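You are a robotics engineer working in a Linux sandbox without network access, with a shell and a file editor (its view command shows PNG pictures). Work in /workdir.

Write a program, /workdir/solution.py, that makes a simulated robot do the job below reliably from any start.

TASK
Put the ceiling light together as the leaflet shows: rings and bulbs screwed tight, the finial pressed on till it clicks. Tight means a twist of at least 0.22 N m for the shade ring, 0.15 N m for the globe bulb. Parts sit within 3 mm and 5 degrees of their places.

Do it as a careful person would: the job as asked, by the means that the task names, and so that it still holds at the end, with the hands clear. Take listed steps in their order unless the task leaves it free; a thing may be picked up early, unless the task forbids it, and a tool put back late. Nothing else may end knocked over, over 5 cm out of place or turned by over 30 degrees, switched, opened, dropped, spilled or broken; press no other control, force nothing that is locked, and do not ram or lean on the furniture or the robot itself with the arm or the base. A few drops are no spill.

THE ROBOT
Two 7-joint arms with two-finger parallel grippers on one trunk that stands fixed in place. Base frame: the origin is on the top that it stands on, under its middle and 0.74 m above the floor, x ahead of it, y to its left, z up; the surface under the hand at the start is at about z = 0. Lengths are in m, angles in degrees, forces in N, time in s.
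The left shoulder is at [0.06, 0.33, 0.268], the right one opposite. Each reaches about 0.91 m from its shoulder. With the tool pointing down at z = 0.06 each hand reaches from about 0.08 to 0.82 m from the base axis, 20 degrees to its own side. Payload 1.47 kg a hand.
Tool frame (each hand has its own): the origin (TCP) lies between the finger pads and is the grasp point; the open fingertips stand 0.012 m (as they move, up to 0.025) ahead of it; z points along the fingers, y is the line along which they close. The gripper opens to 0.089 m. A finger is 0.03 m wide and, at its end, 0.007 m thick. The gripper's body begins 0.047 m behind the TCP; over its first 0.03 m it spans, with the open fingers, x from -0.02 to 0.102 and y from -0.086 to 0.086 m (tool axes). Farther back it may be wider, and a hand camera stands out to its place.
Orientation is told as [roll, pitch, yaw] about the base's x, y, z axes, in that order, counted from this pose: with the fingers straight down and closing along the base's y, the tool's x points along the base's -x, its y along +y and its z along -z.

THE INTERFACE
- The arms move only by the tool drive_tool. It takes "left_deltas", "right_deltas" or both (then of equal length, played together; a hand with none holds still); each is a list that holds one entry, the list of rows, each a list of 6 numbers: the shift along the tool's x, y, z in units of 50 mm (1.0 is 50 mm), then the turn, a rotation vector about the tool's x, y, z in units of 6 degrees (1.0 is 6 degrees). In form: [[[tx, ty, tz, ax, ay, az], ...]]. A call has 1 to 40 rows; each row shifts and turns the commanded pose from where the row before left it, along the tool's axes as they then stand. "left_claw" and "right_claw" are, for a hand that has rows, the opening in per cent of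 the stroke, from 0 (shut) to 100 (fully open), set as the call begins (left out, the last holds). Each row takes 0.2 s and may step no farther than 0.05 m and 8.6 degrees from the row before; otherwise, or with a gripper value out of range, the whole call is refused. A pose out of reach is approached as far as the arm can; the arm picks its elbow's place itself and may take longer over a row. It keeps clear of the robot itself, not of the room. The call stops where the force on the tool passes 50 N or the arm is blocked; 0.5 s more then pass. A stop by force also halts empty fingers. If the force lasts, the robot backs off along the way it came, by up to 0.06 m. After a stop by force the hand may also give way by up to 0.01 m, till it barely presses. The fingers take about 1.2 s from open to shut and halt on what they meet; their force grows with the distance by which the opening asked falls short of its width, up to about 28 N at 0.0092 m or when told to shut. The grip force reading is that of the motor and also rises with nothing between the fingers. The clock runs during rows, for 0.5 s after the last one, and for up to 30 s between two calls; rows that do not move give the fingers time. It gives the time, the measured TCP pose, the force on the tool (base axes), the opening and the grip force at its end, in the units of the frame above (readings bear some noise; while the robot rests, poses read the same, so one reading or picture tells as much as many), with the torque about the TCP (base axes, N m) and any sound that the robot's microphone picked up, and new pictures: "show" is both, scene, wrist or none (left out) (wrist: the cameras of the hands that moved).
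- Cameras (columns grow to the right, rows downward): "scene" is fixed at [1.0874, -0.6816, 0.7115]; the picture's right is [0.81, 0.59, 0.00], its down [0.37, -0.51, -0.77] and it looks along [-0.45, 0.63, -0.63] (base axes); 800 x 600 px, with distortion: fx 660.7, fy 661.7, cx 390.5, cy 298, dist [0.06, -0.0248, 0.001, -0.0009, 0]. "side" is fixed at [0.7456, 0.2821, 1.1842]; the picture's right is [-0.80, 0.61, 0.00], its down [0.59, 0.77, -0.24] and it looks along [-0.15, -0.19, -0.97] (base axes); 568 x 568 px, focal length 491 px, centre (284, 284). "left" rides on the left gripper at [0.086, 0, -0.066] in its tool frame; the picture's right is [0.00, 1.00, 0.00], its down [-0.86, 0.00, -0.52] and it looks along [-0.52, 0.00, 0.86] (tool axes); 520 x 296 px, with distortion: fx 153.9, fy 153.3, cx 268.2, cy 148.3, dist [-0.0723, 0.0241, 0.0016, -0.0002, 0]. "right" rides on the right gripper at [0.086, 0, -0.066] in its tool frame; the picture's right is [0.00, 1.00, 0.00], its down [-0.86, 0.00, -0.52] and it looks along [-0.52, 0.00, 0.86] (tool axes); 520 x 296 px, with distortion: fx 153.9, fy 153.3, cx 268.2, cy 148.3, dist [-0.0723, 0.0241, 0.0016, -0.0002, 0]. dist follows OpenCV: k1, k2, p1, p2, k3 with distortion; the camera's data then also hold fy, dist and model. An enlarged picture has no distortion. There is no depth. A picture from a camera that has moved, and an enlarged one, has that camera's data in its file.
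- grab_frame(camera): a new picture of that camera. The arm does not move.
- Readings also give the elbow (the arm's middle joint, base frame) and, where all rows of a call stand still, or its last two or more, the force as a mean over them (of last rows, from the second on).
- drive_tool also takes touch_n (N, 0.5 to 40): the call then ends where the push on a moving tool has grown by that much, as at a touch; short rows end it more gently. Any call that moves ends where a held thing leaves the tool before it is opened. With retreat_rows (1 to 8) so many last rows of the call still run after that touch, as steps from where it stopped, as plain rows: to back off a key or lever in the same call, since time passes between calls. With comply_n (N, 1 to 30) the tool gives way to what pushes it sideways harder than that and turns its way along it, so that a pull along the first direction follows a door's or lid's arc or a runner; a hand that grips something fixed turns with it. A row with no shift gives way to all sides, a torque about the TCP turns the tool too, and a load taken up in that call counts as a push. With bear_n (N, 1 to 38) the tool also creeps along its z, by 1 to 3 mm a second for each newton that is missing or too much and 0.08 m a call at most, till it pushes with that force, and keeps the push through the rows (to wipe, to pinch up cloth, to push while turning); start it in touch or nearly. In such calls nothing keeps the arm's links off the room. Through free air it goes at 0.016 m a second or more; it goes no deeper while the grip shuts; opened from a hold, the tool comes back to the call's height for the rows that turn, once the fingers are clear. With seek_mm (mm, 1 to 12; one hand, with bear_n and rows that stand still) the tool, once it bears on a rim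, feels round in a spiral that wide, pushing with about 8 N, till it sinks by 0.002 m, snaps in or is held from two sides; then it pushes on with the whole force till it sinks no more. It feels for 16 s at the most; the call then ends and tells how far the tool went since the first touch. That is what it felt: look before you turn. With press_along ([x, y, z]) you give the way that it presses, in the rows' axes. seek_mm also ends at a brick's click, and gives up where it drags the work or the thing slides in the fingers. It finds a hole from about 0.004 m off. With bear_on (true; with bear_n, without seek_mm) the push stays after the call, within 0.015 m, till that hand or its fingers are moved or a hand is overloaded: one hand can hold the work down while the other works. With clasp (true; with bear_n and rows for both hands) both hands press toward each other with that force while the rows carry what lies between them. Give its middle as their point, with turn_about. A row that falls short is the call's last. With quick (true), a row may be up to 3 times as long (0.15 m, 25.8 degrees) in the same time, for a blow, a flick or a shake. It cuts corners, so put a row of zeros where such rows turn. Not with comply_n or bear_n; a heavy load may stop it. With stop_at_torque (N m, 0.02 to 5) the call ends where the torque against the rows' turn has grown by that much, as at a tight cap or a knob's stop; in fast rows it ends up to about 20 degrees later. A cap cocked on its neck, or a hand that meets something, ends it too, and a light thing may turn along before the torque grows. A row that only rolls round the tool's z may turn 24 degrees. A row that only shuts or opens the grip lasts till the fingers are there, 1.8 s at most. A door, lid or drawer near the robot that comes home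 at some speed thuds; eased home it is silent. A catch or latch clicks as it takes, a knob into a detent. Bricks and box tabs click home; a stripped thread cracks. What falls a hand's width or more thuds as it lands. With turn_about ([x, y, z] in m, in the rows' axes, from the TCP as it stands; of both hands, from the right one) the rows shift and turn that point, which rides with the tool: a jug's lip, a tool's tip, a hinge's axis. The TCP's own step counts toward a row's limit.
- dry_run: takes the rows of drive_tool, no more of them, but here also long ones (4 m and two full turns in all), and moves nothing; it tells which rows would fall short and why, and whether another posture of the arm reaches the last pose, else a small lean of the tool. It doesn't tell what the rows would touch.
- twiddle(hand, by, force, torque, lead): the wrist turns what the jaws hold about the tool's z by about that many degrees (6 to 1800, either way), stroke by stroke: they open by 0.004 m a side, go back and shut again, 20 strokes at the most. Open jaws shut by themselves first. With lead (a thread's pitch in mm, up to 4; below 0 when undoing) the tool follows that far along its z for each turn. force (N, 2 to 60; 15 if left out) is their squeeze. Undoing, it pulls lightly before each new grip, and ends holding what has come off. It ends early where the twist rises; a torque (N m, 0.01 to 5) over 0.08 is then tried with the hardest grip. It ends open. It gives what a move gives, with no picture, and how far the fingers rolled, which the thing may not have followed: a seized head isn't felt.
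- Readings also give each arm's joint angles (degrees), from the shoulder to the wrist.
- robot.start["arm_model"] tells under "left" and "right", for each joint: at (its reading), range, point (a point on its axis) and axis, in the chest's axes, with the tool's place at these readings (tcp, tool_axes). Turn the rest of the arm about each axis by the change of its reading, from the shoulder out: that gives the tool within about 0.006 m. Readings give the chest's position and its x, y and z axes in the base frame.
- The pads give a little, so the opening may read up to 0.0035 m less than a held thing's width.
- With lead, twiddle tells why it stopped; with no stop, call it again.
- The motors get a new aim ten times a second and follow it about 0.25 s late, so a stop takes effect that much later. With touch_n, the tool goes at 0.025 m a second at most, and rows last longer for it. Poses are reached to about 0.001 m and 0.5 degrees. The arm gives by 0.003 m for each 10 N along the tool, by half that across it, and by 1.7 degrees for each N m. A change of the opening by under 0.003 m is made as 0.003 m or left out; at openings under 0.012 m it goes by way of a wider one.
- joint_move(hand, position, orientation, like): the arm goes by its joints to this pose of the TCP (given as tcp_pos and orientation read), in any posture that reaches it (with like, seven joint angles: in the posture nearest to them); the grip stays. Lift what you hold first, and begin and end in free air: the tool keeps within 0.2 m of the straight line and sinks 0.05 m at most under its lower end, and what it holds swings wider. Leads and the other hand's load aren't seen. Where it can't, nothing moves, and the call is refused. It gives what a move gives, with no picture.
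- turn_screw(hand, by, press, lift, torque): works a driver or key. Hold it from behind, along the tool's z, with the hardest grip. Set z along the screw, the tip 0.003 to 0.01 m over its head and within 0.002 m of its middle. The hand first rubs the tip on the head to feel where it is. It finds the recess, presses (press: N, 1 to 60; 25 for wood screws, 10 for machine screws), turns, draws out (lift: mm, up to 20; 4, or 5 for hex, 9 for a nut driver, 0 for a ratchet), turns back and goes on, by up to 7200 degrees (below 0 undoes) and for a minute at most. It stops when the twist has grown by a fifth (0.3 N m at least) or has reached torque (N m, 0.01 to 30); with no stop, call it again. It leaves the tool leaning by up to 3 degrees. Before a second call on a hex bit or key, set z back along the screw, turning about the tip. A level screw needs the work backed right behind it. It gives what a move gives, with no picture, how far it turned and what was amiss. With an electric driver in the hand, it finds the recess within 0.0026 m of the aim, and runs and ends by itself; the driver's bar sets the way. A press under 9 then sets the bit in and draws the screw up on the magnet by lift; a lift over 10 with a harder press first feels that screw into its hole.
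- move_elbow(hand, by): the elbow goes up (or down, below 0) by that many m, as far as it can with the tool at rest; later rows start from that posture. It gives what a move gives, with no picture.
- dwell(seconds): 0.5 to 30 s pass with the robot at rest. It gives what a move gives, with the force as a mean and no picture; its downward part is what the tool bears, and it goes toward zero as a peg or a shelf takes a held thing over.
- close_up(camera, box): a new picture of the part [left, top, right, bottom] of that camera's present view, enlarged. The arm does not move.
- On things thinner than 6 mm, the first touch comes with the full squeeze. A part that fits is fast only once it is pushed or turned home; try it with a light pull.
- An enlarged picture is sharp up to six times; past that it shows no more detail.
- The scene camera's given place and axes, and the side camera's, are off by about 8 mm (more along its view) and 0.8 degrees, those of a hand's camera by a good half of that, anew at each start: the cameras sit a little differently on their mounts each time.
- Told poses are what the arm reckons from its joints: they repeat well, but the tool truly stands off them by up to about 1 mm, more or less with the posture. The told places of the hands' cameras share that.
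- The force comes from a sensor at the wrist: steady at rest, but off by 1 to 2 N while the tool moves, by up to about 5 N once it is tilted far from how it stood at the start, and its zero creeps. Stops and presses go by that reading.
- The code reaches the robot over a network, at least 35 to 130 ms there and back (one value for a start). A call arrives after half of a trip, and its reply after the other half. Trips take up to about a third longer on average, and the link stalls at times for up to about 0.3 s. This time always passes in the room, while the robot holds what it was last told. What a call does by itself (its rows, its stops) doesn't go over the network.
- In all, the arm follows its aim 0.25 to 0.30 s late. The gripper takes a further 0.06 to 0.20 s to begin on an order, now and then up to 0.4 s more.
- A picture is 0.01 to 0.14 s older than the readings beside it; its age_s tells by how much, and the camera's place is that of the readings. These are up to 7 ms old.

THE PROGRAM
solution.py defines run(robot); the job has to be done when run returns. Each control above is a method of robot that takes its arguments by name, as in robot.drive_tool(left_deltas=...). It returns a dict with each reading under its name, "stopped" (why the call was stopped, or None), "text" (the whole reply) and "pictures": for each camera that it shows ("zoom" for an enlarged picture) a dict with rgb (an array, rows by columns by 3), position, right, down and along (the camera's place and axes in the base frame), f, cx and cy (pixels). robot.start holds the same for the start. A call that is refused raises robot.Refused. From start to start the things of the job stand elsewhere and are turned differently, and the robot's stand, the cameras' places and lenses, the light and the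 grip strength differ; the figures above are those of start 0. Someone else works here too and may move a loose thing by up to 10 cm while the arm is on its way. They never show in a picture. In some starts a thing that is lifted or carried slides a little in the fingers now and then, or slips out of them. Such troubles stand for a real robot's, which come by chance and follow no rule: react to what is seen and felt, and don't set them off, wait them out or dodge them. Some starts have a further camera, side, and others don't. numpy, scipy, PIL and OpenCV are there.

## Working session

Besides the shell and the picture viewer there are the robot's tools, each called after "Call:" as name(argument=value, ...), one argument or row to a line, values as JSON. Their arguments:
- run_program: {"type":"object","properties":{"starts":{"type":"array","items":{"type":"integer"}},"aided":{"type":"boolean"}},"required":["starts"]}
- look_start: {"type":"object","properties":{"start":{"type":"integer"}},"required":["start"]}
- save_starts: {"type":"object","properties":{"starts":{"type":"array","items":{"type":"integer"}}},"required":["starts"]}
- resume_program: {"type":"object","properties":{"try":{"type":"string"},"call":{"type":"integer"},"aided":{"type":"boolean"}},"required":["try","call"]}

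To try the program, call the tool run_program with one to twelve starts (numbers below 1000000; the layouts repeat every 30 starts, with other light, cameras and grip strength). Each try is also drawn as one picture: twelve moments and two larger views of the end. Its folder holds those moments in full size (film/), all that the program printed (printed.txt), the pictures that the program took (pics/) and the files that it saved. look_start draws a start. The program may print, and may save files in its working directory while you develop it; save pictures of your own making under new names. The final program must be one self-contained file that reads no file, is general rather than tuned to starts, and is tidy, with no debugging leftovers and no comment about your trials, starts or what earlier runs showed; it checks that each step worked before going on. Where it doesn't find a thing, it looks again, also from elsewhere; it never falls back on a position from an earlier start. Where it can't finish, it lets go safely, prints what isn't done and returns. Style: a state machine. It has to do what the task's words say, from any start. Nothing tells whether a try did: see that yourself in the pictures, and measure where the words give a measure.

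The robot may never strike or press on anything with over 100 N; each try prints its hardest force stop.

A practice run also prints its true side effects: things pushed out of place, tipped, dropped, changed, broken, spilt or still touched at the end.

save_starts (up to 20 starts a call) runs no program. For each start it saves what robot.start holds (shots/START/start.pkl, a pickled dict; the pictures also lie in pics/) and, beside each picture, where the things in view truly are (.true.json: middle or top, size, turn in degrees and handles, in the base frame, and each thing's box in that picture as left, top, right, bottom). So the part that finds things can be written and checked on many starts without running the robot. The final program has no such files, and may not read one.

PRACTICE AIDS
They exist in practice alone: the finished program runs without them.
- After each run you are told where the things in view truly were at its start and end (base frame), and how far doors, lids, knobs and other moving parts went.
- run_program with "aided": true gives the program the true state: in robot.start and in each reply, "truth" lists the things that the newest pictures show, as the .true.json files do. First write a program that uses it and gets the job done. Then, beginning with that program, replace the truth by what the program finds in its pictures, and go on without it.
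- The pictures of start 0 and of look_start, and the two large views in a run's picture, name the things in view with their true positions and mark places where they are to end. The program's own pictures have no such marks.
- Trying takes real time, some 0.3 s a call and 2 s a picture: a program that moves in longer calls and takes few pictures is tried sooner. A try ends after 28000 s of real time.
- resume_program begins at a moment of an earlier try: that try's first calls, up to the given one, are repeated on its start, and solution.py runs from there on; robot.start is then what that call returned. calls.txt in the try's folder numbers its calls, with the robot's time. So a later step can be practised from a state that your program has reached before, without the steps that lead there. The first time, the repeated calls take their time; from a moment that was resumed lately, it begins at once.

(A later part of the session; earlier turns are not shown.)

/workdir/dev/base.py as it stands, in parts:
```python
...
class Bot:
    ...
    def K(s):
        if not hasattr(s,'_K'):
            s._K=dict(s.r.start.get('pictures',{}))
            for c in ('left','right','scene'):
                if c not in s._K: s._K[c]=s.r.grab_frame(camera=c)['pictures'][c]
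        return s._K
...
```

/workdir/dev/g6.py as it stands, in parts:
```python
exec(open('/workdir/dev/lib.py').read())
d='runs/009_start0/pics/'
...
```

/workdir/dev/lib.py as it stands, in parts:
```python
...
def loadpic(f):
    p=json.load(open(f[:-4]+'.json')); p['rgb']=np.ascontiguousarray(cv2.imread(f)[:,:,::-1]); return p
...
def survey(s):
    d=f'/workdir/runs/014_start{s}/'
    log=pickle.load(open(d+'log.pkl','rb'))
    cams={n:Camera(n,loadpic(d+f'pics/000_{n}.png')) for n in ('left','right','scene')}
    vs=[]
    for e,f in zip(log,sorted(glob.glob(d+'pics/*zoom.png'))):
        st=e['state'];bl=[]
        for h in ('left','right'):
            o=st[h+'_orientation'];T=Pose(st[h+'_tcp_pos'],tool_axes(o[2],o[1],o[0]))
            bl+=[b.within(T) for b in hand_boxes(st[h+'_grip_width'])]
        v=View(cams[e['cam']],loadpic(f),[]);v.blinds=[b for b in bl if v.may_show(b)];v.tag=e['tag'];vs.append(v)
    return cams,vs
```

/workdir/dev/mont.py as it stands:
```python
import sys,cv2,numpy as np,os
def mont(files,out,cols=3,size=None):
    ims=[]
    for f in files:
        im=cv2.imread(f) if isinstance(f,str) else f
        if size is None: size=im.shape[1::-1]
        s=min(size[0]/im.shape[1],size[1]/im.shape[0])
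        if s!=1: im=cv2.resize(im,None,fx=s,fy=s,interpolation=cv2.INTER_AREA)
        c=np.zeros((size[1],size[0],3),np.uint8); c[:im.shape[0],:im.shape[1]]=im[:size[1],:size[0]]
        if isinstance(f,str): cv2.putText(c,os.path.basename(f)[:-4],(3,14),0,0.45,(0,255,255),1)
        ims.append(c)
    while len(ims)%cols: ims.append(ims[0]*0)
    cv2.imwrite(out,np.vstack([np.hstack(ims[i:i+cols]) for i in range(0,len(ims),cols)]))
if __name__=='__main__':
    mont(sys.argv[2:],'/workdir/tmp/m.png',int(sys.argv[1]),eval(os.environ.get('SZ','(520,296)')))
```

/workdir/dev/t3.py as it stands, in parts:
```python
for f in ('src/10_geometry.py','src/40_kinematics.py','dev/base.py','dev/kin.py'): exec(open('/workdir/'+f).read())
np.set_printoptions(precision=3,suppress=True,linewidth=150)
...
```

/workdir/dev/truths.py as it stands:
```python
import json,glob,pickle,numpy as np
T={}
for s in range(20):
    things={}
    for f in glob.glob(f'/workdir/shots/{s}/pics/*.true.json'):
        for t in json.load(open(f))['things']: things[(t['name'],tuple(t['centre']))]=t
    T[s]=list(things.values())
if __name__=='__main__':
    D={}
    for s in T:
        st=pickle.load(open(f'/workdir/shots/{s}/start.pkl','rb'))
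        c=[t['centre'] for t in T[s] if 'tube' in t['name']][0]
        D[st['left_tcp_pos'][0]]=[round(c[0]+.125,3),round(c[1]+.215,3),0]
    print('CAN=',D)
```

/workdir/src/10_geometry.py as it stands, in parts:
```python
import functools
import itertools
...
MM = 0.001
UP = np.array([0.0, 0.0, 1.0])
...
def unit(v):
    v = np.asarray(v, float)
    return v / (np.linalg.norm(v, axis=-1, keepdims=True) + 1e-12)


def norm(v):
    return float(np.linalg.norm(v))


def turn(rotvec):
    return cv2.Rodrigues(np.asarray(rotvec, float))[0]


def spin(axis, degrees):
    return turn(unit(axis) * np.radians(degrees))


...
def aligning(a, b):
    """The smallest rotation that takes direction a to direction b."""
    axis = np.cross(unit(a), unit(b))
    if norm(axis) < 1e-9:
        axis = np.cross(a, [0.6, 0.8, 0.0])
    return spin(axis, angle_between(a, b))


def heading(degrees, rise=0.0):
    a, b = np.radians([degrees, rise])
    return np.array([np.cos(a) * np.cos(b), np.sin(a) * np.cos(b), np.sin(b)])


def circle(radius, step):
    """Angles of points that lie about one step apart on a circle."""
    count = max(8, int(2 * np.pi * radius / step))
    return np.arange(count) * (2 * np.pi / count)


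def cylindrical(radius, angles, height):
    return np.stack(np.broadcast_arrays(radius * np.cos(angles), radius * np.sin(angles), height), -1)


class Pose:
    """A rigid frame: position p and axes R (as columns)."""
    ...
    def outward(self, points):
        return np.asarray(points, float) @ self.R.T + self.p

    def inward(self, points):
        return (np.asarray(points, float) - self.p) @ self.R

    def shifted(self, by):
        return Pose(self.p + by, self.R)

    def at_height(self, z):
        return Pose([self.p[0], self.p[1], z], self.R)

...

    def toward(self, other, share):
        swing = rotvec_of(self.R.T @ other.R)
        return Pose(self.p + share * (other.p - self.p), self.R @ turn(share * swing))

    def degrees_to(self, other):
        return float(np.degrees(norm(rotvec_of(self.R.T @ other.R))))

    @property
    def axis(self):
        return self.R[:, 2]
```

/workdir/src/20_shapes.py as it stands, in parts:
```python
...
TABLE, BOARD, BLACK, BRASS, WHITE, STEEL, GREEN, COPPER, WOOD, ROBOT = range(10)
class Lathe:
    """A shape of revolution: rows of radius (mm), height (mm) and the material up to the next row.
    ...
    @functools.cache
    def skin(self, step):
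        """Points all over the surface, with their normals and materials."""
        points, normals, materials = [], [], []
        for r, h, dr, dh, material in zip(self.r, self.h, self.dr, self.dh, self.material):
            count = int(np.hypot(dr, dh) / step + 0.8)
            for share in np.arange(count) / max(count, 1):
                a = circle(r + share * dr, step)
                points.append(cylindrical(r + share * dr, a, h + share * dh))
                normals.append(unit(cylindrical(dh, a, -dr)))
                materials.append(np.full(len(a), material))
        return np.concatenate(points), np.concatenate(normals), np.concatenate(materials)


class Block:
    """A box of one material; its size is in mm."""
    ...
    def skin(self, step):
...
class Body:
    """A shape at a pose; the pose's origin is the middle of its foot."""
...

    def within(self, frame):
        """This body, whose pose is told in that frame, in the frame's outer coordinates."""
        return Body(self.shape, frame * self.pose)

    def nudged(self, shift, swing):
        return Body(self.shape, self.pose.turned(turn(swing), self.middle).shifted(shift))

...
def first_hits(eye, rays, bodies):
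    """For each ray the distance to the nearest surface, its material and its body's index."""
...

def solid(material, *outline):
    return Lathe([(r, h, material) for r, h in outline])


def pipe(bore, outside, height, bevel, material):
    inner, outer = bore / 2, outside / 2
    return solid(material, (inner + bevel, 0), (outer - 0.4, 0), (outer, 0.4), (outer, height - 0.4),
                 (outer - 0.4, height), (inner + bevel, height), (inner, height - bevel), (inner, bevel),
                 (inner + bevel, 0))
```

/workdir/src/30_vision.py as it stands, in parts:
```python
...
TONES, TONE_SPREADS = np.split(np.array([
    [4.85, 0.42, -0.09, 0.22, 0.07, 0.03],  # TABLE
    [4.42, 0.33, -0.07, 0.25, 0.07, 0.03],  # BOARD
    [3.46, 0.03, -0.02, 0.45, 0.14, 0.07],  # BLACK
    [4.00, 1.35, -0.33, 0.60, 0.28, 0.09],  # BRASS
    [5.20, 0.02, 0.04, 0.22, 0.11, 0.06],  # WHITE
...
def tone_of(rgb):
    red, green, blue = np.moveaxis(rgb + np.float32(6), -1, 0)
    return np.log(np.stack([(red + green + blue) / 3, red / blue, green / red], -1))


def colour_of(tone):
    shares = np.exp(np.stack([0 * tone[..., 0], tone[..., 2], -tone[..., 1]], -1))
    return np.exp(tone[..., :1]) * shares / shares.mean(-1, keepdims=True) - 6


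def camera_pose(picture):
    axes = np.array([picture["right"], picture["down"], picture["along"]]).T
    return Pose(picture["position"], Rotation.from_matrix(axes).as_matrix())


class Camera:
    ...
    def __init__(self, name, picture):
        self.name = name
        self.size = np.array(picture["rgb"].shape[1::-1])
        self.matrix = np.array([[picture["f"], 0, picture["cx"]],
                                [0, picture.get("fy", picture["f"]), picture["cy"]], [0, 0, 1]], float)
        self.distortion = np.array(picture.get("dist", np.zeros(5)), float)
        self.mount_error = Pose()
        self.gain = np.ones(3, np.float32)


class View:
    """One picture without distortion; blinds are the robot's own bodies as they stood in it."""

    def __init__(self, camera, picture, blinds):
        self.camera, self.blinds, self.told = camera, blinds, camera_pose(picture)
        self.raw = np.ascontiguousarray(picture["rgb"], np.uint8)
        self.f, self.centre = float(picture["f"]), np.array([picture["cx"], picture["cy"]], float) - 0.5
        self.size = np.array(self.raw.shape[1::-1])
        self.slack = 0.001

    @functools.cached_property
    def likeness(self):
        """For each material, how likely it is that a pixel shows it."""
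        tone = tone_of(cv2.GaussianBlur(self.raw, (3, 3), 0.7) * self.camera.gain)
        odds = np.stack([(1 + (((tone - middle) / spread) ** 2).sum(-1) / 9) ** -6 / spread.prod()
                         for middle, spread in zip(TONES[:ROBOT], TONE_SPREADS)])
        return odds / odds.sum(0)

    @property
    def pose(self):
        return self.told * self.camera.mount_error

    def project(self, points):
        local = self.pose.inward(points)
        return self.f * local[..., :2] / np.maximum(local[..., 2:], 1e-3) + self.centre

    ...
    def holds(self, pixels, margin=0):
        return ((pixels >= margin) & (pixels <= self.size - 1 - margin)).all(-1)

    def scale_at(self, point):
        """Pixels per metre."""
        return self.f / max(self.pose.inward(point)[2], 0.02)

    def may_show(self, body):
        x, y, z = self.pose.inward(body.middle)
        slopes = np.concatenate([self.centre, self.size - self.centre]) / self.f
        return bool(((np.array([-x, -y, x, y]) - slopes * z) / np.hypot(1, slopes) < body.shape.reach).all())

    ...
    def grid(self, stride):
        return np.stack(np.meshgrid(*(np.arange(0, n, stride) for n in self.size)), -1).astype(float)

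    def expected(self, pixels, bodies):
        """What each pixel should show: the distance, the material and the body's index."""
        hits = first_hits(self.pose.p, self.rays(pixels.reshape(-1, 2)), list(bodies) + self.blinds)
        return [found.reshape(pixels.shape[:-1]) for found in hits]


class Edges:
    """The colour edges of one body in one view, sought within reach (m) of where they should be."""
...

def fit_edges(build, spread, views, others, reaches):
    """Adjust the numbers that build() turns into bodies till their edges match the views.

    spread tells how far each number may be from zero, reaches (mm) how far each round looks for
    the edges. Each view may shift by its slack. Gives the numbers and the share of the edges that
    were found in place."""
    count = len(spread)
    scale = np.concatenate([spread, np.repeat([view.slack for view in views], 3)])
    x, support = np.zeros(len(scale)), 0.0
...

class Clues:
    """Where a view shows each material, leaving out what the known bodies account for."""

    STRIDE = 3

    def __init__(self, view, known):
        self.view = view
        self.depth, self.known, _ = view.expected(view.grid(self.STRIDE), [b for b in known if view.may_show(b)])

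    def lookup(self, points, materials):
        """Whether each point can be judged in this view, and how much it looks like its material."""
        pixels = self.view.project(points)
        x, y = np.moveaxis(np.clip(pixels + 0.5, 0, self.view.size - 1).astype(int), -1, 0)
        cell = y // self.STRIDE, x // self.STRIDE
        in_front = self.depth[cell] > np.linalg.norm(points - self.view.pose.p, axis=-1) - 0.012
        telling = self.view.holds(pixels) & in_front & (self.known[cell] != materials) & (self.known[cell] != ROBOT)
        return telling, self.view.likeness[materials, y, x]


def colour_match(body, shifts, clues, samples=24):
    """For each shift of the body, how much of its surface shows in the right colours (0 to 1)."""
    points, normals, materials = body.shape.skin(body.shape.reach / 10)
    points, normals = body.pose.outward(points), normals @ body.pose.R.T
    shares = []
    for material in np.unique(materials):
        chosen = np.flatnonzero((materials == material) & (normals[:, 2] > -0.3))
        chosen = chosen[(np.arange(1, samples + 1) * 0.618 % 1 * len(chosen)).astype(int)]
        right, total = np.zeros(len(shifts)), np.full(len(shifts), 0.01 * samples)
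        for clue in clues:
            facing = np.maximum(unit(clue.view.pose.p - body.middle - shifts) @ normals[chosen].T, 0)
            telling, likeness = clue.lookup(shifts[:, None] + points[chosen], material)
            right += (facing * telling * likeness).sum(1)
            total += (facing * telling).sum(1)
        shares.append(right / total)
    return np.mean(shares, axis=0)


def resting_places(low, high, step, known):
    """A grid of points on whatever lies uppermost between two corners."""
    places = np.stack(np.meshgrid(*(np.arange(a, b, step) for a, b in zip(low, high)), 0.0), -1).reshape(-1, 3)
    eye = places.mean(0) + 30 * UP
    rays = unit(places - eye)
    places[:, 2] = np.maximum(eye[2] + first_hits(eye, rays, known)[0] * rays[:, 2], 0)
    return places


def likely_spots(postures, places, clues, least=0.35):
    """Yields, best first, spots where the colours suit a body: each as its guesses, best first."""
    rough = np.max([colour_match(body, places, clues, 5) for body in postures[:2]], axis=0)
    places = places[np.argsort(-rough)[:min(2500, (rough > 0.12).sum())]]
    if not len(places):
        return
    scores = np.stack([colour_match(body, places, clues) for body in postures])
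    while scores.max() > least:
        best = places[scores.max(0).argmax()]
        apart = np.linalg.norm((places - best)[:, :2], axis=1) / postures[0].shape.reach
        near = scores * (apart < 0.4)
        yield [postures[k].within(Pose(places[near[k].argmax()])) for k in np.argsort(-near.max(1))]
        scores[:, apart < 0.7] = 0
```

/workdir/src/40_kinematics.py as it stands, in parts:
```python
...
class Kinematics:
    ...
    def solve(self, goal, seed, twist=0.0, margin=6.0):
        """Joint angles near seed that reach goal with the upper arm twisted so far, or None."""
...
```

View /workdir/tmp/m.png

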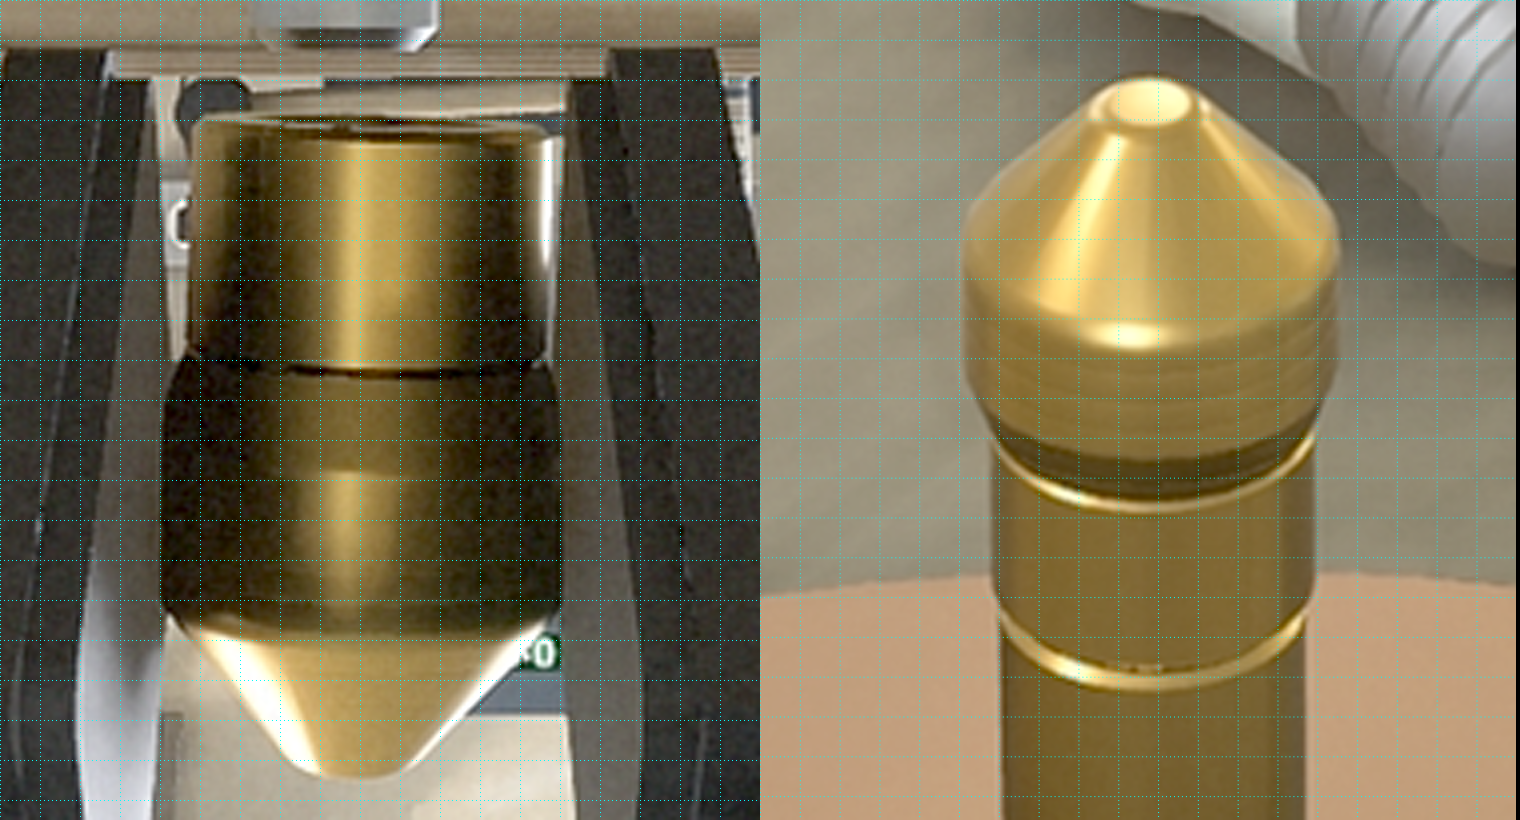

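```bash
cd /workdir && cp -r src dev/src_v1 && python3 - <<'EOF'
import re
s=open('src/20_shapes.py').read()
s=s[:s.index('def solid(')]+'''def solid(material, *outline):
    return [(r, h, material) for r, h in outline]


def pipe(bore, outside, height, bevel, material):
    inner, outer = bore / 2, outside / 2
    return solid(material, (inner + bevel, 0), (outer - 0.4, 0), (outer, 0.4), (outer, height - 0.4),
                 (outer - 0.4, height), (inner + bevel, height), (inner, height - bevel), (inner, bevel),
                 (inner + bevel, 0))


'''
s=s.replace('''    def within(self, frame):''','''    def skin(self, step):
        return self.pose.outward(self.shape.skin(step)[0])

    def within(self, frame):''')
open('src/20_shapes.py','w').write(s)
s=open('src/10_geometry.py').read()
s=s.replace('import functools','import collections\nimport functools')
open('src/10_geometry.py','w').write(s)
EOF
cat > src/25_kit.py <<'EOF'
# ---------------------------------------------------------------- the kit

DISH = Body(Lathe(solid(COPPER, (0, 0), (130, 0), (130, 12), (124, 20), (0, 20))), Pose())
SOCKET = Lathe(solid(BLACK, (0, 0), (18.9, 0), (18.9, 58), (17, 60), (15.5, 60), (14, 58.5), (14, 39), (0, 39)))
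SOCKETS = [Body(SOCKET, Pose(0.094 * heading(angle) + 0.02 * UP)) for angle in (60, 180, 300)]
ROD = Body(Lathe(solid(STEEL, (0, 0), (5, 0), (5, 91), (4, 92), (0, 92))), Pose(0.02 * UP))

WORK_BOARD = Body(Block((340, 880, 12), BOARD), Pose([0.005, 0, -0.012]))
CLEATS = [Body(Block((12, 80, 14), WOOD), Pose(0.138 * heading(angle), spin(UP, angle))) for angle in range(0, 360, 90)]
HOLDERS = [Body(Lathe(pipe(28.2, 40, 16, 0.8, WOOD)), Pose([x, 0.205, 0])) for x in (-0.085, 0.015, 0.115)]
LEAFLET = Body(Block((6, 420, 300), WHITE), Pose(0.002 * UP, spin([0, 1, 0], -30)))


class Kind(Lathe):
    """A sort of part. Lengths are given in mm.

    posts: the sockets or the rod that take one each. home: the height of its foot over the post's
    foot when fitted. waist: the height and the width at which it is gripped. lying: its tilt when
    it lies on its side. thread: the pitch, the length that is screwed, and the twist (N m) to apply."""

    def __init__(self, name, outline, posts, home, waist, lying=None, two_ended=False, thread=(0, 0, 0)):
        super().__init__(outline)
        self.name, self.posts, self.home, self.lying, self.two_ended = name, posts, home * MM, lying, two_ended
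        self.waist, self.width = np.array(waist) * MM
        self.pitch, self.thread, self.twist = np.array(thread) * [MM, MM, 1]

    def at_home(self, post):
        return Body(self, post.pose.shifted(self.home * UP))

    @functools.cached_property
    def postures(self):
        """The ways in which it can rest over the origin, the upright one first."""
        bearings = range(0, 180 if self.two_ended else 360, 30) if self.lying else []
        axes = [UP] + [heading(bearing, 90 - self.lying) for bearing in bearings]
        bodies = [Body(self, Pose(R=aligning(UP, axis))) for axis in axes]
        return [body.within(Pose(-np.append(body.middle[:2], body.skin(0.003)[:, 2].min()))) for body in bodies]


SLEEVE = Kind("socket sleeve", pipe(39.8, 49.5, 34, 1.2, BRASS), SOCKETS, 0, (22, 49), lying=90, two_ended=True)
TUBE = Kind("stem tube", pipe(11.5, 18, 82, 0.8, BRASS), [ROD], 0, (62, 17.5), lying=90, two_ended=True)
FINIAL = Kind("finial", solid(BRASS, (0, 0), (9.1, 0), (9.5, 0.4), (9.5, 12), (11, 16), (11, 24), (3, 33), (0, 33)),
              [ROD], 82, (20, 21.5), lying=93)
SHADE = Kind("enamel shade", solid(GREEN, (20.5, 0), (28, 0), (62.5, 13.5), (67.2, 29.3))
             + solid(WHITE, (63, 30.3), (59.5, 15.5), (28, 2.2), (20.5, 2.2), (20.5, 0)), SOCKETS, 34, (30, 4.5))
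RING = Kind("shade ring", pipe(39.4, 52.5, 16, 1.6, BLACK), SOCKETS, 37, (16, 52.5), two_ended=True,
            thread=(3.0, 9, 0.31))
BULB = Kind("globe bulb", solid(STEEL, (0, 0), (5, 0), (10, 2.5), (12.7, 6)) + solid(WHITE, (12.7, 21.5), *(
    (22.5 * np.cos(a), 53.5 + 22.5 * np.sin(a)) for a in np.linspace(-0.68, np.pi / 2, 11))),
    SOCKETS, 39, (53.5, 44.8), lying=78, thread=(3.6, 7, 0.21))
LEAFLET_ORDER = (SLEEVE, TUBE, FINIAL, SHADE, RING, BULB)


EOF
python3 - <<'EOF'
s=open('/workdir/src/30_vision.py').read()
a=s.index('def fit_edges(');b=s.index('class Clues:')
s=s[:a]+'''Fit = collections.namedtuple("Fit", "numbers bodies shifts support edges")


def fit_edges(build, spread, views, others, reaches):
    """Adjust the numbers that build() turns into bodies till their edges match the views.

    spread tells how far each number may be from zero, reaches (mm) how far each round looks for
    the edges. Each view may shift by its slack. The support is the share of the edges in sight
    that were found in place."""
    count = len(spread)
    scale = np.concatenate([spread, np.repeat([view.slack for view in views], 3)])
    x, in_place = np.zeros(len(scale)), np.zeros(0)
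    around = [[body for body in others if view.may_show(body)] for view in views]

    def unpack(scaled):
        numbers, shifts = np.split(scaled * scale, [count])
        return numbers, build(numbers), shifts.reshape(-1, 3)

    def misses(scaled):
        _, built, shifts = unpack(scaled)
        return np.concatenate([e.misses(built[k].pose.shifted(shifts[v])) for v, k, e in edges])

    for reach in np.array(reaches) * MM:
        (_, bodies, offsets), edges = unpack(x), []
        for v, view in enumerate(views):
            seen = [body.within(Pose(offsets[v])) for body in bodies]
            edges += [(v, k, Edges(view, body, seen[:k] + seen[k + 1:] + around[v], reach))
                      for k, body in enumerate(seen) if view.may_show(body)]
        trust = np.clip(np.concatenate([[]] + [e.strength for _, _, e in edges]) * 2.5 - 0.5, 0, 1)
        if (trust > 0.2).sum() < 10:
            return Fit(*unpack(x), 0.0, len(trust))
        wide = np.concatenate([np.full(len(e.local), reach * e.scale) for _, _, e in edges])
        in_view = np.eye(len(views))[np.concatenate([np.full(len(e.local), v) for v, _, e in edges])]
        start = misses(x)
        ways = block_diag(np.eye(count), np.tile(np.eye(3), len(views)))
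        slopes = np.stack([(misses(x + 1e-3 * way) - start) / 1e-3 for way in ways], 1)
        per_view = in_view[:, :, None] * slopes[:, None, count:]
        jacobian = np.hstack([slopes[:, :count], per_view.reshape(len(start), -1)])
        change = np.zeros(len(x))
        for tolerance in (1.0, 0.5, 0.35, 0.25, 0.18, 0.12, 0.12):
            miss = (start + jacobian @ change) / np.maximum(tolerance * wide, 1.0)
            weighted = jacobian.T * (0.5 * trust / (1 + miss ** 2) ** 2)
            change = -np.linalg.solve(weighted @ jacobian + np.eye(len(x)), weighted @ start + x)
        x = x + change
        in_place = (abs(misses(x)) < np.maximum(1.3, 0.4 * wide)) & (trust > 0.2)
    return Fit(*unpack(x), float(in_place.mean()), len(in_place))


def refine(body, views, others, reaches=(8, 4, 2, 1), shift=0.006, swing=0.25):
    """The body moved to where the views show it, and that fit."""
    fit = fit_edges(lambda x: [body.nudged(x[:3], body.pose.R[:, :2] @ x[3:])],
                    [*np.broadcast_to(shift, 3), swing, swing],
                    [view for view in views if view.may_show(body)], others, reaches)
    return fit.bodies[0], fit


'''+s[b:]
s=s.replace("self.slack = 0.001\n","self.slack = 0.001\n        self.blinds = [body for body in blinds if self.may_show(body)]\n").replace("self.camera, self.blinds, self.told = camera, blinds, camera_pose(picture)","self.camera, self.told = camera, camera_pose(picture)")
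a=s.index('def colour_match(')
s=s[:a]+'''def colour_match(body, shifts, clues, samples=24):
    """For each shift of the body, how much of its surface shows in the right colours (0 to 1)."""
    points, normals, materials = body.shape.skin(body.shape.reach / 10)
    points, normals = body.pose.outward(points), normals @ body.pose.R.T
    shares = []
    for material in np.unique(materials):
        chosen = np.flatnonzero((materials == material) & (normals[:, 2] > -0.3))
        chosen = chosen[(np.arange(1, samples + 1) * 0.618 % 1 * len(chosen)).astype(int)]
        right, total = np.zeros(len(shifts)), np.full(len(shifts), 0.02 * samples)
        for clue in clues:
            facing = np.maximum(unit(clue.view.pose.p - body.middle - shifts) @ normals[chosen].T, 0)
            telling, likeness = clue.lookup(shifts[:, None] + points[chosen], material)
            right += (facing * telling * likeness).sum(1)
            total += (facing * telling).sum(1)
        shares.append(right / total)
    return np.mean(shares, axis=0)


def colour_spill(body, shifts, clues):
    """For each shift of the body, how much the ground around it shows in the body's colours too."""
    halo = shifts[:, None] + cylindrical(body.shape.reach + 0.02, circle(1, 1), 0.0)
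    right, total = np.zeros(len(shifts)), np.ones(len(shifts))
    for clue, material in itertools.product(clues, np.unique(body.shape.material)):
        telling, likeness = clue.lookup(halo, material)
        right, total = right + (telling * likeness).sum(1), total + telling.sum(1)
    return right / total


def ground_grid(low, high, step):
    return np.stack(np.meshgrid(*(np.arange(a, b, step) for a, b in zip(low, high)), 0.0), -1).reshape(-1, 3)


def laid_on(places, bodies):
    """The places, raised onto whatever lies uppermost there."""
    eye = places.mean(0) + 30 * UP
    rays = unit(places - eye)
    return places + np.outer(np.maximum(eye[2] + first_hits(eye, rays, bodies)[0] * rays[:, 2], 0), UP)


def likely_spots(postures, places, clues):
    """Yields, best first, spots where the colours suit a body: each as its postures there, best first."""
    spill = colour_spill(postures[0], places, clues)
    rough = np.max([colour_match(body, places, clues, 5) for body in postures[:2]], axis=0) - spill
    kept = np.argsort(-rough)[:2000]
    places = places[kept]
    scores = np.stack([colour_match(body, places, clues) for body in postures]) - 0.7 * spill[kept]
    while scores.max() > 0.2:
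        best = places[scores.max(0).argmax()]
        apart = np.linalg.norm((places - best)[:, :2], axis=1) / postures[0].shape.reach
        near = np.where(apart < 0.5, scores, -1)
        yield [postures[k].within(Pose(places[near[k].argmax()])) for k in np.argsort(-near.max(1))]
        scores[:, apart < 0.8] = 0


'''
open('/workdir/src/30_vision.py','w').write(s)
EOF
cat > src/35_world.py <<'EOF'
# ---------------------------------------------------------------- what is known of the bench

WORK_AREA = np.array([[0.2, -0.68], [0.8, 0.68]])


def balance_colours(views, on_board):
    """Set each camera's colour cast by the pixels that on_board(view, pixels) picks."""
    for camera in {view.camera for view in views}:
        colours = np.concatenate([view.colours(view.grid(8))[on_board(view, view.grid(8))]
                                  for view in views if view.camera is camera])
        if len(colours) > 50:
            camera.gain = camera.gain * np.float32(colour_of(TONES[BOARD]) / np.median(colours, axis=0))


def overlap(body, other):
    """The share of a body that lies within another, round one of its own material."""
    if not (isinstance(other.shape, Lathe) and np.isin(body.shape.material, other.shape.material).all()):
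        return 0.0
    x, y, z = other.pose.inward(body.skin(0.005)).T
    return np.mean((np.hypot(x, y) < other.shape.radius + MM) & (z > -MM) & (z < other.shape.height + MM))


class World:
    """The lamp's frame, the things that stay put, the loose parts and the parts fitted so far."""

    def __init__(self):
        self.frame = self.board = Pose()
        self.fixtures, self.leaflet, self.loose = [], [], []
        self.fitted = {}

    def lamp(self, frame):
        """The canopy and the parts that sit on it without play."""
        screwed = [body for body in self.fitted.values() if body.shape.pitch]
        return [body.within(frame) for body in [DISH, ROD] + SOCKETS + screwed]

    def surroundings(self):
        slipped_on = [body.within(self.frame) for body in self.fitted.values() if not body.shape.pitch]
        return self.fixtures + self.leaflet + self.loose + slipped_on

    def bodies(self, without=None):
        return [body for body in self.lamp(self.frame) + self.surroundings() if body is not without]

    def open_posts(self, kind):
        return [post for post in kind.posts if (kind, post) not in self.fitted]

    def loose_parts(self, kind):
        return [body for body in self.loose if body.shape is kind]

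    def missing(self, kind):
        return len(self.open_posts(kind)) - len(self.loose_parts(kind))

    def headroom(self, points, margin=0.0):
        """How far the lowest of these points stands over the table or the board, widened by margin."""
        on_board = (abs(self.board.inward(points)[:, :2]) < WORK_BOARD.shape.half[:2] + margin).all(1)
        return float((points[:, 2] - on_board * WORK_BOARD.shape.height).min())

    def _set_lamp(self, frame):
        self.frame = frame
        self.fixtures = [body.within(frame) for body in [WORK_BOARD] + CLEATS + HOLDERS]
        self.board = self.fixtures[0].pose

    def spot_lamp(self, views):
        """Find the canopy roughly by its colours. Tells whether it shows."""
        def central(view, pixels):
            rays = view.rays(pixels)
            ground = view.pose.p + rays * view.pose.p[2] / np.maximum(-rays[..., 2:], 1e-3)
            return (abs(ground[..., :2] - WORK_AREA.mean(0)) < [0.15, 0.4]).all(-1)

        balance_colours(views, central)
        clues = [Clues(view, []) for view in views]
        places = ground_grid(*WORK_AREA, 0.012) + WORK_BOARD.shape.height * UP
        copper = colour_match(DISH, places, clues, 40) - colour_spill(DISH, places, clues)
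        kept, turns = np.argsort(-copper)[:60], [Pose(R=spin(UP, angle)) for angle in range(-60, 60, 6)]
        black = np.array([np.mean([colour_match(socket.within(turned), places[kept], clues) for socket in SOCKETS], 0)
                          for turned in turns])
        k, place = np.unravel_index((black + copper[kept]).argmax(), black.shape)
        self._set_lamp(turns[k].shifted(places[kept[place]]))
        return black[k, place] + copper[kept[place]] > 0.5

    def calibrate(self, views):
        """Measure the canopy's place, and with it how the cameras sit and tint. Tells whether that worked."""
        cameras = list(dict.fromkeys(view.camera for view in views))

        def build(x):
            for camera, error in zip(cameras, x[3:].reshape(-1, 6)):
                camera.mount_error = Pose(error[:3], turn(error[3:]))
            return self.lamp(self.frame * Pose([x[0], x[1], 0], spin(UP, x[2])))

        balance_colours(views, lambda view, pixels: view.expected(pixels, self.bodies())[1] == BOARD)
        spread = np.concatenate([[0.012, 0.012, 5]] + [camera.mount_spread for camera in cameras])
        fit = fit_edges(build, spread, views, self.fixtures, (25, 15, 10, 6, 4, 2, 1, 1))
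        self._set_lamp(fit.bodies[0].pose)
        return fit.support > 0.6

    def find_leaflet(self, views):
        others = self.lamp(self.frame) + self.fixtures
        clues = [Clues(view, others) for view in views]
        places = ground_grid((0.15, -0.3), (0.45, 0.3), 0.012)
        guesses = [LEAFLET.within(Pose(R=spin(UP, angle))) for angle in range(-30, 31, 5)]
        scores = np.array([colour_match(guess, places, clues, 150) for guess in guesses])
        k, place = np.unravel_index(scores.argmax(), scores.shape)
        fit = fit_edges(lambda x: [guesses[k].within(Pose(places[place] + [x[0], x[1], 0], spin(UP, x[2])))],
                        [0.02, 0.02, 6], views, others, (40, 30, 20, 12, 6, 4))
        if fit.support > 0.4:
            self.leaflet = fit.bodies

    def register(self, views, others=()):
        """Measure the lamp as the first view sees it, and shift the other views to agree. Gives the support."""
        start = self.frame.at_height(WORK_BOARD.shape.height)
        for view in views:
            view.slack = 1e-5 if view.camera is views[0].camera else 0.002
        fit = fit_edges(lambda x: self.lamp(start * Pose(x[:3], spin(UP, x[3]))), [0.002, 0.002, 0.0003, 2],
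                        views, self.surroundings() + list(others), (6, 3, 1.5, 1))
        if fit.support > 0.4:
            self.frame = fit.bodies[0].pose
            for view, shift in zip(views, fit.shifts):
                view.told, view.slack = view.told.shifted(-shift), view.slack / 8
        return fit.support

    def measure(self, body, views, reaches=(8, 4, 2, 1)):
        """A loose part as the views show it, resting on the bench if it is near it, and that fit."""
        others = self.bodies(without=body)
        found, fit = refine(body, views, others, reaches, shift=(0.006, 0.006, 0.002))
        gap = self.headroom(found.skin(0.003))
        if abs(gap) < 0.005 and fit.support > 0.2:
            found, fit = refine(found.within(Pose(-gap * UP)), views, others, (3, 1.5, 1), shift=(0.004, 0.004, 1e-5))
        if found.shape.two_ended and found.tilt > 120:
            found = found.nudged(0.0, np.pi * found.pose.R[:, 0])
        return found, fit

    def discover(self, kind, views):
        """Look all over these views for parts of a kind that aren't accounted for."""
        clues = [Clues(view, self.bodies()) for view in views]
        level = [body for body in self.bodies() if body.shape in (WORK_BOARD.shape, DISH.shape, SHADE)]
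        places = laid_on(ground_grid(*WORK_AREA, max(0.005, kind.radius / 6)), level)
        doubtful = []
        for guesses in itertools.islice(likely_spots(kind.postures, places, clues), self.missing(kind) + 6):
            if not self.missing(kind):
                break
            if any(norm(guesses[0].middle - body.middle) < kind.radius + 0.01 for body in self.loose_parts(kind)):
                continue
            guesses = guesses[:4] + [guess for guess in guesses[4:] if guess.tilt < 1]
            best, _ = max((refine(guess, views, self.bodies(), (8, 4, 2)) for guess in guesses),
                          key=lambda found: found[1].support)
            body, fit = self.measure(best, views, (5, 3, 1.5))
            merit = fit.support * fit.edges / (fit.edges + 10)
            if merit > 0.6:
                self._admit(body)
            elif merit > 0.4:
                doubtful.append((merit, body))
        for _, body in sorted(doubtful, key=lambda entry: -entry[0]):
            self._admit(body)

    def _admit(self, body):
        if self.missing(body.shape) and max(overlap(body, other) for other in self.bodies()) < 0.2:
            self.loose.append(body)


EOF
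python3 - <<'EOF'
s=open('/workdir/src/30_vision.py').read()
s=s.replace('''        self.mount_error = Pose()
''','''        self.mount_error = Pose()
        self.mount_spread = np.array([4, 4, 7, 9, 9, 9]) * (1.5e-3 if name == "scene" else 1e-3)
''')
a=s.index('    @functools.cached_property\n    def likeness');b=s.index('    @property\n    def pose(self)')
s=s[:a]+s[b:]
s=s.replace('''        self.view = view
        self.depth,''','''        self.view = view
        tone = tone_of(cv2.GaussianBlur(view.raw, (3, 3), 0.7) * view.camera.gain)
        odds = np.stack([(1 + (((tone - middle) / spread) ** 2).sum(-1) / 9) ** -6 / spread.prod()
                         for middle, spread in zip(TONES[:ROBOT], TONE_SPREADS)])
        self.likeness = odds / odds.sum(0)
        self.depth,''').replace("self.view.likeness[","self.likeness[")
open('/workdir/src/30_vision.py','w').write(s)
s=open('/workdir/dev/lib.py').read()
s=s.replace("v=View(cams[e['cam']],loadpic(f),[]);v.blinds=[b for b in bl if v.may_show(b)];","v=View(cams[e['cam']],loadpic(f),bl);")
open('/workdir/dev/lib.py','w').write(s)
EOF
cat > dev/p5.py <<'EOF'
exec(open('/workdir/dev/lib.py').read())
from truths import T
_m=World.measure
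def meas(self,b,views,*a):
    r=_m(self,b,views,*a);b=r[0]
    tt=min([t for t in T[s] if t['name']==b.shape.name],key=lambda t:norm(b.middle-t['centre']));e=norm(b.middle-tt['centre'])*1000
    res.append(f"{r[1].support:.2f}/{r[1].edges}:"+(f"{e:.1f},{b.tilt-tt['tilt']:.0f}" if e<8 else f'FALSE{b.middle[:2]}'));return r
World.measure=meas
for s in map(int,sys.argv[1:]):
    cams,vs=survey(s);w=World();t0=time.time()
    c=np.array([t['centre'] for t in T[s] if 'tube' in t['name']][0])+[.125,.215,0];c[2]=.012
    ok=w.spot_lamp([vs[i] for i in (3,7,12)]);a=(w.frame.p-c)*1000,round(w.frame.degrees_to(Pose()))
    ok2=w.calibrate([vs[i] for i in (3,6,9,11,14)])
    w.find_leaflet([vs[i] for i in (5,3,6,11)])
    t=[t for t in T[s] if 'leaf' in t['name']][0];F=Pose([*t['centre'][:2],0],spin(UP,t['yaw']-90))*Pose([.092,0,0])*LEAFLET.pose
    print('==',s,ok,*a,ok2,(w.frame.p-c)*1000,round(w.frame.degrees_to(Pose()),1),'leaf',[((b.pose.p-F.p)*1000,round(b.pose.degrees_to(F),1)) for b in w.leaflet],f'{time.time()-t0:.1f}s')
    V=[vs[i] for i in (2,3,4,6,7,10,11,12,15)]
    for kind in (SHADE,BULB,SLEEVE,RING,TUBE,FINIAL):
        t0=time.time();res=[];w.discover(kind,V)
        print(f'  {kind.name[-6:]} miss {w.missing(kind)} {time.time()-t0:.1f}s','  '.join(res))
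EOF
export OMP_NUM_THREADS=1; (python3 dev/p5.py 1 2 5 8 > tmp/a.txt 2>&1 &  python3 dev/p5.py 9 10 11 14 > tmp/b.txt 2>&1; wait); cat tmp/a.txt tmp/b.txt
```

```text
== 1 True [-2.  0.  0.] 0 True [0.09 0.74 0.  ] 0.1 leaf [] 2.6s
   shade miss 0 1.3s 0.77/867:0.7,1  0.92/842:1.2,-0  0.73/1073:1.6,1
  e bulb miss 1 5.1s 0.17/194:FALSE[ 0.28 -0.08]  0.28/252:FALSE[0.3  0.12]  0.31/378:FALSE[0.45 0.25]  0.14/161:FALSE[ 0.29 -0.22]  0.20/294:FALSE[0.3  0.03]  0.93/532:3.2,8  0.93/455:3.4,9  0.21/149:FALSE[ 0.25 -0.16]  0.14/228:FALSE[ 0.3  -0.19]
  sleeve miss 0 2.4s 0.88/356:0.5,0  0.85/406:0.7,0  0.84/420:0.9,0
  e ring miss 0 1.5s 0.75/365:0.9,0  0.81/428:0.8,0  0.72/358:0.9,-0
  m tube miss 0 2.0s 0.97/337:0.3,0
  finial miss 0 2.9s 0.52/33:FALSE[ 0.5  -0.27]  0.68/38:FALSE[ 0.58 -0.25]  0.65/26:FALSE[ 0.59 -0.25]  0.80/51:FALSE[ 0.52 -0.27]  0.71/38:FALSE[ 0.49 -0.24]  0.84/225:1.5,1
== 2 True [ 10. -14.   0.] 0 True [-0.22  0.32  0.  ] 0.0 leaf [(array([0.54, 1.64, 0.  ]), 0.3)] 2.6s
   shade miss 0 1.3s 0.85/903:0.7,0  0.79/865:1.2,0  0.75/877:1.5,0
  e bulb miss 0 4.7s 0.77/593:1.8,6  0.81/385:0.7,-0  0.39/94:FALSE[ 0.23 -0.25]  0.48/61:FALSE[0.31 0.08]  0.25/53:FALSE[ 0.2  -0.23]  0.88/483:1.5,2
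  sleeve miss 0 2.5s 0.90/512:0.3,0  0.85/526:0.2,0  0.86/292:0.2,0
  e ring miss 0 1.6s 0.82/366:0.8,0  0.80/518:0.5,1  0.71/553:1.3,1
  m tube miss 0 2.1s 0.99/273:0.8,0
  finial miss 0 2.9s 0.77/74:FALSE[ 0.52 -0.2 ]  0.61/31:FALSE[ 0.71 -0.18]  0.00/38:FALSE[ 0.5  -0.19]  0.66/56:FALSE[ 0.6 -0.2]  0.68/135:1.1,4
== 5 True [ 10. -14.   0.] 0 True [ 0.6  -0.37  0.  ] 0.3 leaf [(array([ -29.35, -183.45,    0.  ]), 0.4)] 2.6s
   shade miss 0 1.4s 0.92/902:1.6,0  0.72/858:1.8,0  0.78/841:1.1,0
  e bulb miss 0 4.9s 0.19/238:FALSE[ 0.31 -0.01]  0.83/361:2.0,0  0.79/550:1.0,1  0.17/333:FALSE[0.32 0.09]  0.13/241:FALSE[0.28 0.  ]  0.00/48:FALSE[0.38 0.28]  0.90/427:0.3,3
  sleeve miss 0 2.4s 0.84/526:1.6,0  0.85/454:1.5,0  0.80/403:1.8,0
  e ring miss 0 1.5s 0.79/486:0.4,1  0.86/390:0.4,1  0.69/463:1.0,1
  m tube miss 0 1.9s 0.99/246:2.0,0
  finial miss 0 2.6s 0.58/85:FALSE[ 0.51 -0.18]  0.45/60:FALSE[ 0.59 -0.2 ]  0.45/56:FALSE[ 0.5  -0.18]  0.71/167:1.4,-86
== 8 True [10. -2.  0.] 0 True [-0.06 -0.4   0.  ] 0.0 leaf [(array([ 0.49, -1.96,  0.  ]), 0.4)] 2.5s
   shade miss 0 1.3s 0.81/898:0.8,1  0.77/885:1.3,1  0.75/776:1.6,-1
  e bulb miss 0 4.1s 0.82/502:0.6,0  0.80/502:1.4,1  0.70/522:3.1,-9
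  sleeve miss 0 2.4s 0.87/386:0.7,1  0.85/449:0.6,1  0.84/320:0.7,1
  e ring miss 0 1.6s 0.66/411:0.5,0  0.71/367:0.6,1  0.00/4:FALSE[0.23 0.2 ]  0.55/284:0.9,1  0.00/18:FALSE[0.26 0.2 ]  0.55/284:1.0,1  0.07/234:FALSE[0.5  0.33]
  m tube miss 0 1.9s 0.95/310:0.5,2
  finial miss 0 2.8s 0.00/7:FALSE[ 0.51 -0.19]  0.00/6:FALSE[ 0.53 -0.18]  0.39/23:FALSE[ 0.6  -0.23]  0.37/19:FALSE[ 0.51 -0.18]  0.58/24:FALSE[ 0.71 -0.21]  0.54/178:FALSE[0.71 0.27]  0.76/42:FALSE[ 0.61 -0.2 ]
== 9 True [ 10. -12.   0.] 0 True [-0.32 -0.77  0.  ] 0.1 leaf [(array([  5.05, 154.36,   0.  ]), 0.0)] 2.6s
   shade miss 0 1.4s 0.74/924:1.7,1  0.76/903:2.4,1  0.68/853:2.3,-0
  e bulb miss 0 4.9s 0.34/107:FALSE[ 0.26 -0.16]  0.86/448:2.7,8  0.84/431:4.0,-7  0.24/119:FALSE[0.41 0.35]  0.26/115:FALSE[ 0.21 -0.07]  0.61/340:FALSE[0.36 0.23]  0.47/78:FALSE[ 0.26 -0.03]  0.45/127:FALSE[ 0.28 -0.16]
  sleeve miss 0 2.5s 0.81/349:1.3,93  0.90/499:1.0,0  0.89/494:1.0,1
  e ring miss 0 1.8s 0.57/404:5.7,8  0.58/403:2.0,1  0.59/358:1.6,1  0.12/241:FALSE[0.61 0.23]  0.25/109:FALSE[ 0.21 -0.14]  0.00/25:FALSE[ 0.2  -0.16]  0.05/419:FALSE[0.7  0.26]  0.00/29:FALSE[ 0.23 -0.18]  0.05/351:FALSE[0.59 0.43]
  m tube miss 0 2.0s 0.98/251:1.0,2
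  finial miss 1 3.1s 0.79/39:FALSE[ 0.5  -0.24]  0.53/108:FALSE[ 0.51 -0.22]  0.43/145:FALSE[ 0.51 -0.22]  0.36/53:FALSE[ 0.49 -0.24]  0.00/30:FALSE[ 0.67 -0.21]  0.51/47:FALSE[ 0.58 -0.28]  0.60/60:FALSE[ 0.58 -0.26]
== 10 True [-2. -2.  0.] 0 True [-0.07 -0.05  0.  ] 0.1 leaf [] 2.7s
   shade miss 0 1.4s 0.71/1088:2.2,1  0.77/957:0.7,1  0.78/989:1.7,1
  e bulb miss 1 5.1s 0.27/132:FALSE[0.44 0.36]  0.16/227:FALSE[ 0.3  -0.12]  0.24/160:FALSE[0.2  0.23]  0.10/175:FALSE[0.3  0.23]  0.77/529:0.6,0  0.60/357:0.6,-2  0.33/168:FALSE[0.27 0.24]  0.35/194:FALSE[0.29 0.26]  0.24/370:FALSE[0.31 0.09]
  sleeve miss 0 2.4s 0.90/452:1.2,1  0.89/419:1.0,0  0.80/349:1.1,1
  e ring miss 0 1.8s 0.67/386:0.8,0  0.47/356:5.6,16  0.50/424:1.2,6  0.35/309:FALSE[0.6  0.32]  0.33/349:4.8,6  0.20/322:FALSE[ 0.48 -0.35]  0.12/394:FALSE[0.68 0.31]
  m tube miss 0 2.0s 0.98/317:0.8,1
  finial miss 0 2.2s 0.00/20:FALSE[ 0.61 -0.18]  0.74/147:2.0,4
== 11 True [-2. 10.  0.] 0 True [0.35 0.48 0.  ] 0.1 leaf [(array([ 0.82, -0.39,  0.  ]), 0.2)] 2.5s
   shade miss 0 1.3s 0.85/915:1.1,1  0.74/887:1.3,1  0.72/935:0.9,-1
  e bulb miss 0 5.0s 0.22/124:FALSE[0.39 0.38]  0.81/434:2.7,6  0.33/116:FALSE[0.3  0.22]  0.48/69:FALSE[0.2  0.23]  0.36/83:FALSE[0.24 0.23]  0.45/461:FALSE[0.55 0.24]  0.18/134:FALSE[0.37 0.4 ]  0.42/139:FALSE[0.32 0.21]  0.37/51:FALSE[ 0.33 -0.31]
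  sleeve miss 0 2.3s 0.75/311:4.4,10  0.85/463:0.3,0  0.84/532:1.0,0
  e ring miss 0 1.5s 0.76/414:0.8,1  0.72/460:0.8,0  0.68/435:0.6,0
  m tube miss 0 1.9s 0.98/294:0.6,1
  finial miss 1 2.7s 0.00/4:FALSE[ 0.5  -0.22]  0.58/33:FALSE[ 0.49 -0.23]  0.50/32:FALSE[ 0.69 -0.17]  0.37/143:FALSE[0.74 0.13]  0.00/20:FALSE[ 0.71 -0.15]  0.81/31:FALSE[ 0.52 -0.21]  0.39/168:7.6,-81
== 14 True [10. -2.  0.] 0 True [-0.19  0.74  0.  ] 0.0 leaf [] 2.5s
   shade miss 0 1.3s 0.80/1018:0.7,1  0.77/889:1.4,1  0.70/963:1.1,1
  e bulb miss 1 5.2s 0.15/80:FALSE[0.45 0.39]  0.77/525:2.7,6  0.64/403:2.6,-11  0.23/339:FALSE[0.31 0.12]  0.31/242:FALSE[ 0.3 -0.2]  0.22/304:FALSE[0.31 0.02]  0.23/379:FALSE[0.34 0.16]  0.30/254:FALSE[0.29 0.18]  0.26/128:FALSE[0.44 0.41]
  sleeve miss 0 2.6s 0.89/363:0.8,1  0.46/366:5.4,82  0.91/438:0.4,0  0.69/330:0.2,115
  e ring miss 0 1.5s 0.53/423:1.2,1  0.71/388:1.7,2  0.68/513:1.3,0  0.07/216:FALSE[0.52 0.32]
  m tube miss 0 1.8s 1.00/306:0.7,0
  finial miss 1 3.0s 0.68/69:FALSE[ 0.72 -0.19]  0.29/80:FALSE[ 0.7  -0.21]  0.32/62:FALSE[ 0.73 -0.21]  0.00/0:FALSE[ 0.5  -0.18]  0.67/24:FALSE[ 0.51 -0.2 ]  0.61/67:FALSE[ 0.72 -0.2 ]  0.53/19:FALSE[ 0.63 -0.22]
```

```bash
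cd /workdir && cat >> dev/lib.py <<'EOF'
def crop(v,b,others=(),px=200,r=None,mat=None):
    c=v.project(b.middle);r=(r or b.shape.reach*1.5)*v.scale_at(b.middle);k=px/2/r
    M=np.array([[k,0,px/2-k*c[0]],[0,k,px/2-k*c[1]]])
    src=np.clip(v.raw*v.camera.gain*1.2,0,255).astype(np.uint8)[:,:,::-1]
    if mat is not None:
        L=Clues(v,[]).likeness; src=(np.stack([L[m] for m in mat],-1)*255).astype(np.uint8)
    im=cv2.warpAffine(np.ascontiguousarray(src),M,(px,px),flags=cv2.INTER_CUBIC)
    if mat is None:
        e=Edges(v,b,list(others),0.001);P_=v.project(b.pose.outward(e.local))
        for p,s_,m in zip(P_@M[:,:2].T+M[:,2],e.strength,e.misses(b.pose)): cv2.circle(im,tuple(int(round(a)) for a in p),1,(0,255,0) if s_>.28 and abs(m)<1.3 else (0,0,255),-1)
    return im
def strip(views,b,others=(),n=5,mat=None,px=200):
    vs=[v for v in views if v.holds(v.project(b.middle)) and v.pose.inward(b.middle)[2]>0][:n]
    pad=[np.zeros((px,px,3),np.uint8)]*(n-len(vs))
    return [crop(v,b,others,px) for v in vs]+pad+([crop(v,b,px=px,mat=mat) for v in vs]+pad if mat else [])
EOF
cat > dev/p6.py <<'EOF'
exec(open('/workdir/dev/lib.py').read())
from truths import T
P=pickle.load(open('tmp/p1.pkl','rb'));K={k.name:k for k in LEAFLET_ORDER};ims=[]
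for s,kind,near in ((1,BULB,(.46,.19)),(1,BULB,(.56,.19)),(9,SLEEVE,(.5,-.23)),(9,RING,(.57,.45)),(11,BULB,(.56,.24)),(11,FINIAL,(.72,.13)),(8,FINIAL,(.71,.27)),(9,BULB,(.36,.23))):
    cams,vs=survey(s);w=World()
    w.spot_lamp([vs[i] for i in (3,7,12)]);w.calibrate([vs[i] for i in (3,6,9,11,14)])
    V=[vs[i] for i in (2,3,4,6,7,10,11,12,15)]
    w.loose=[Body(K[n],Pose(p,R)) for n,p,R in P[s]['parts']]
    b=min(w.loose_parts(kind),key=lambda b:norm(b.middle[:2]-near))
    ims+=strip(V,b,w.bodies(b),5,{BULB:(STEEL,WHITE,WOOD),RING:(STEEL,BLACK,GREEN)}.get(kind,(WOOD,BRASS,COPPER)),px=180)
mont(ims,'tmp/m.png',10)
EOF
python3 dev/p6.py
```

```text
(no output)
```

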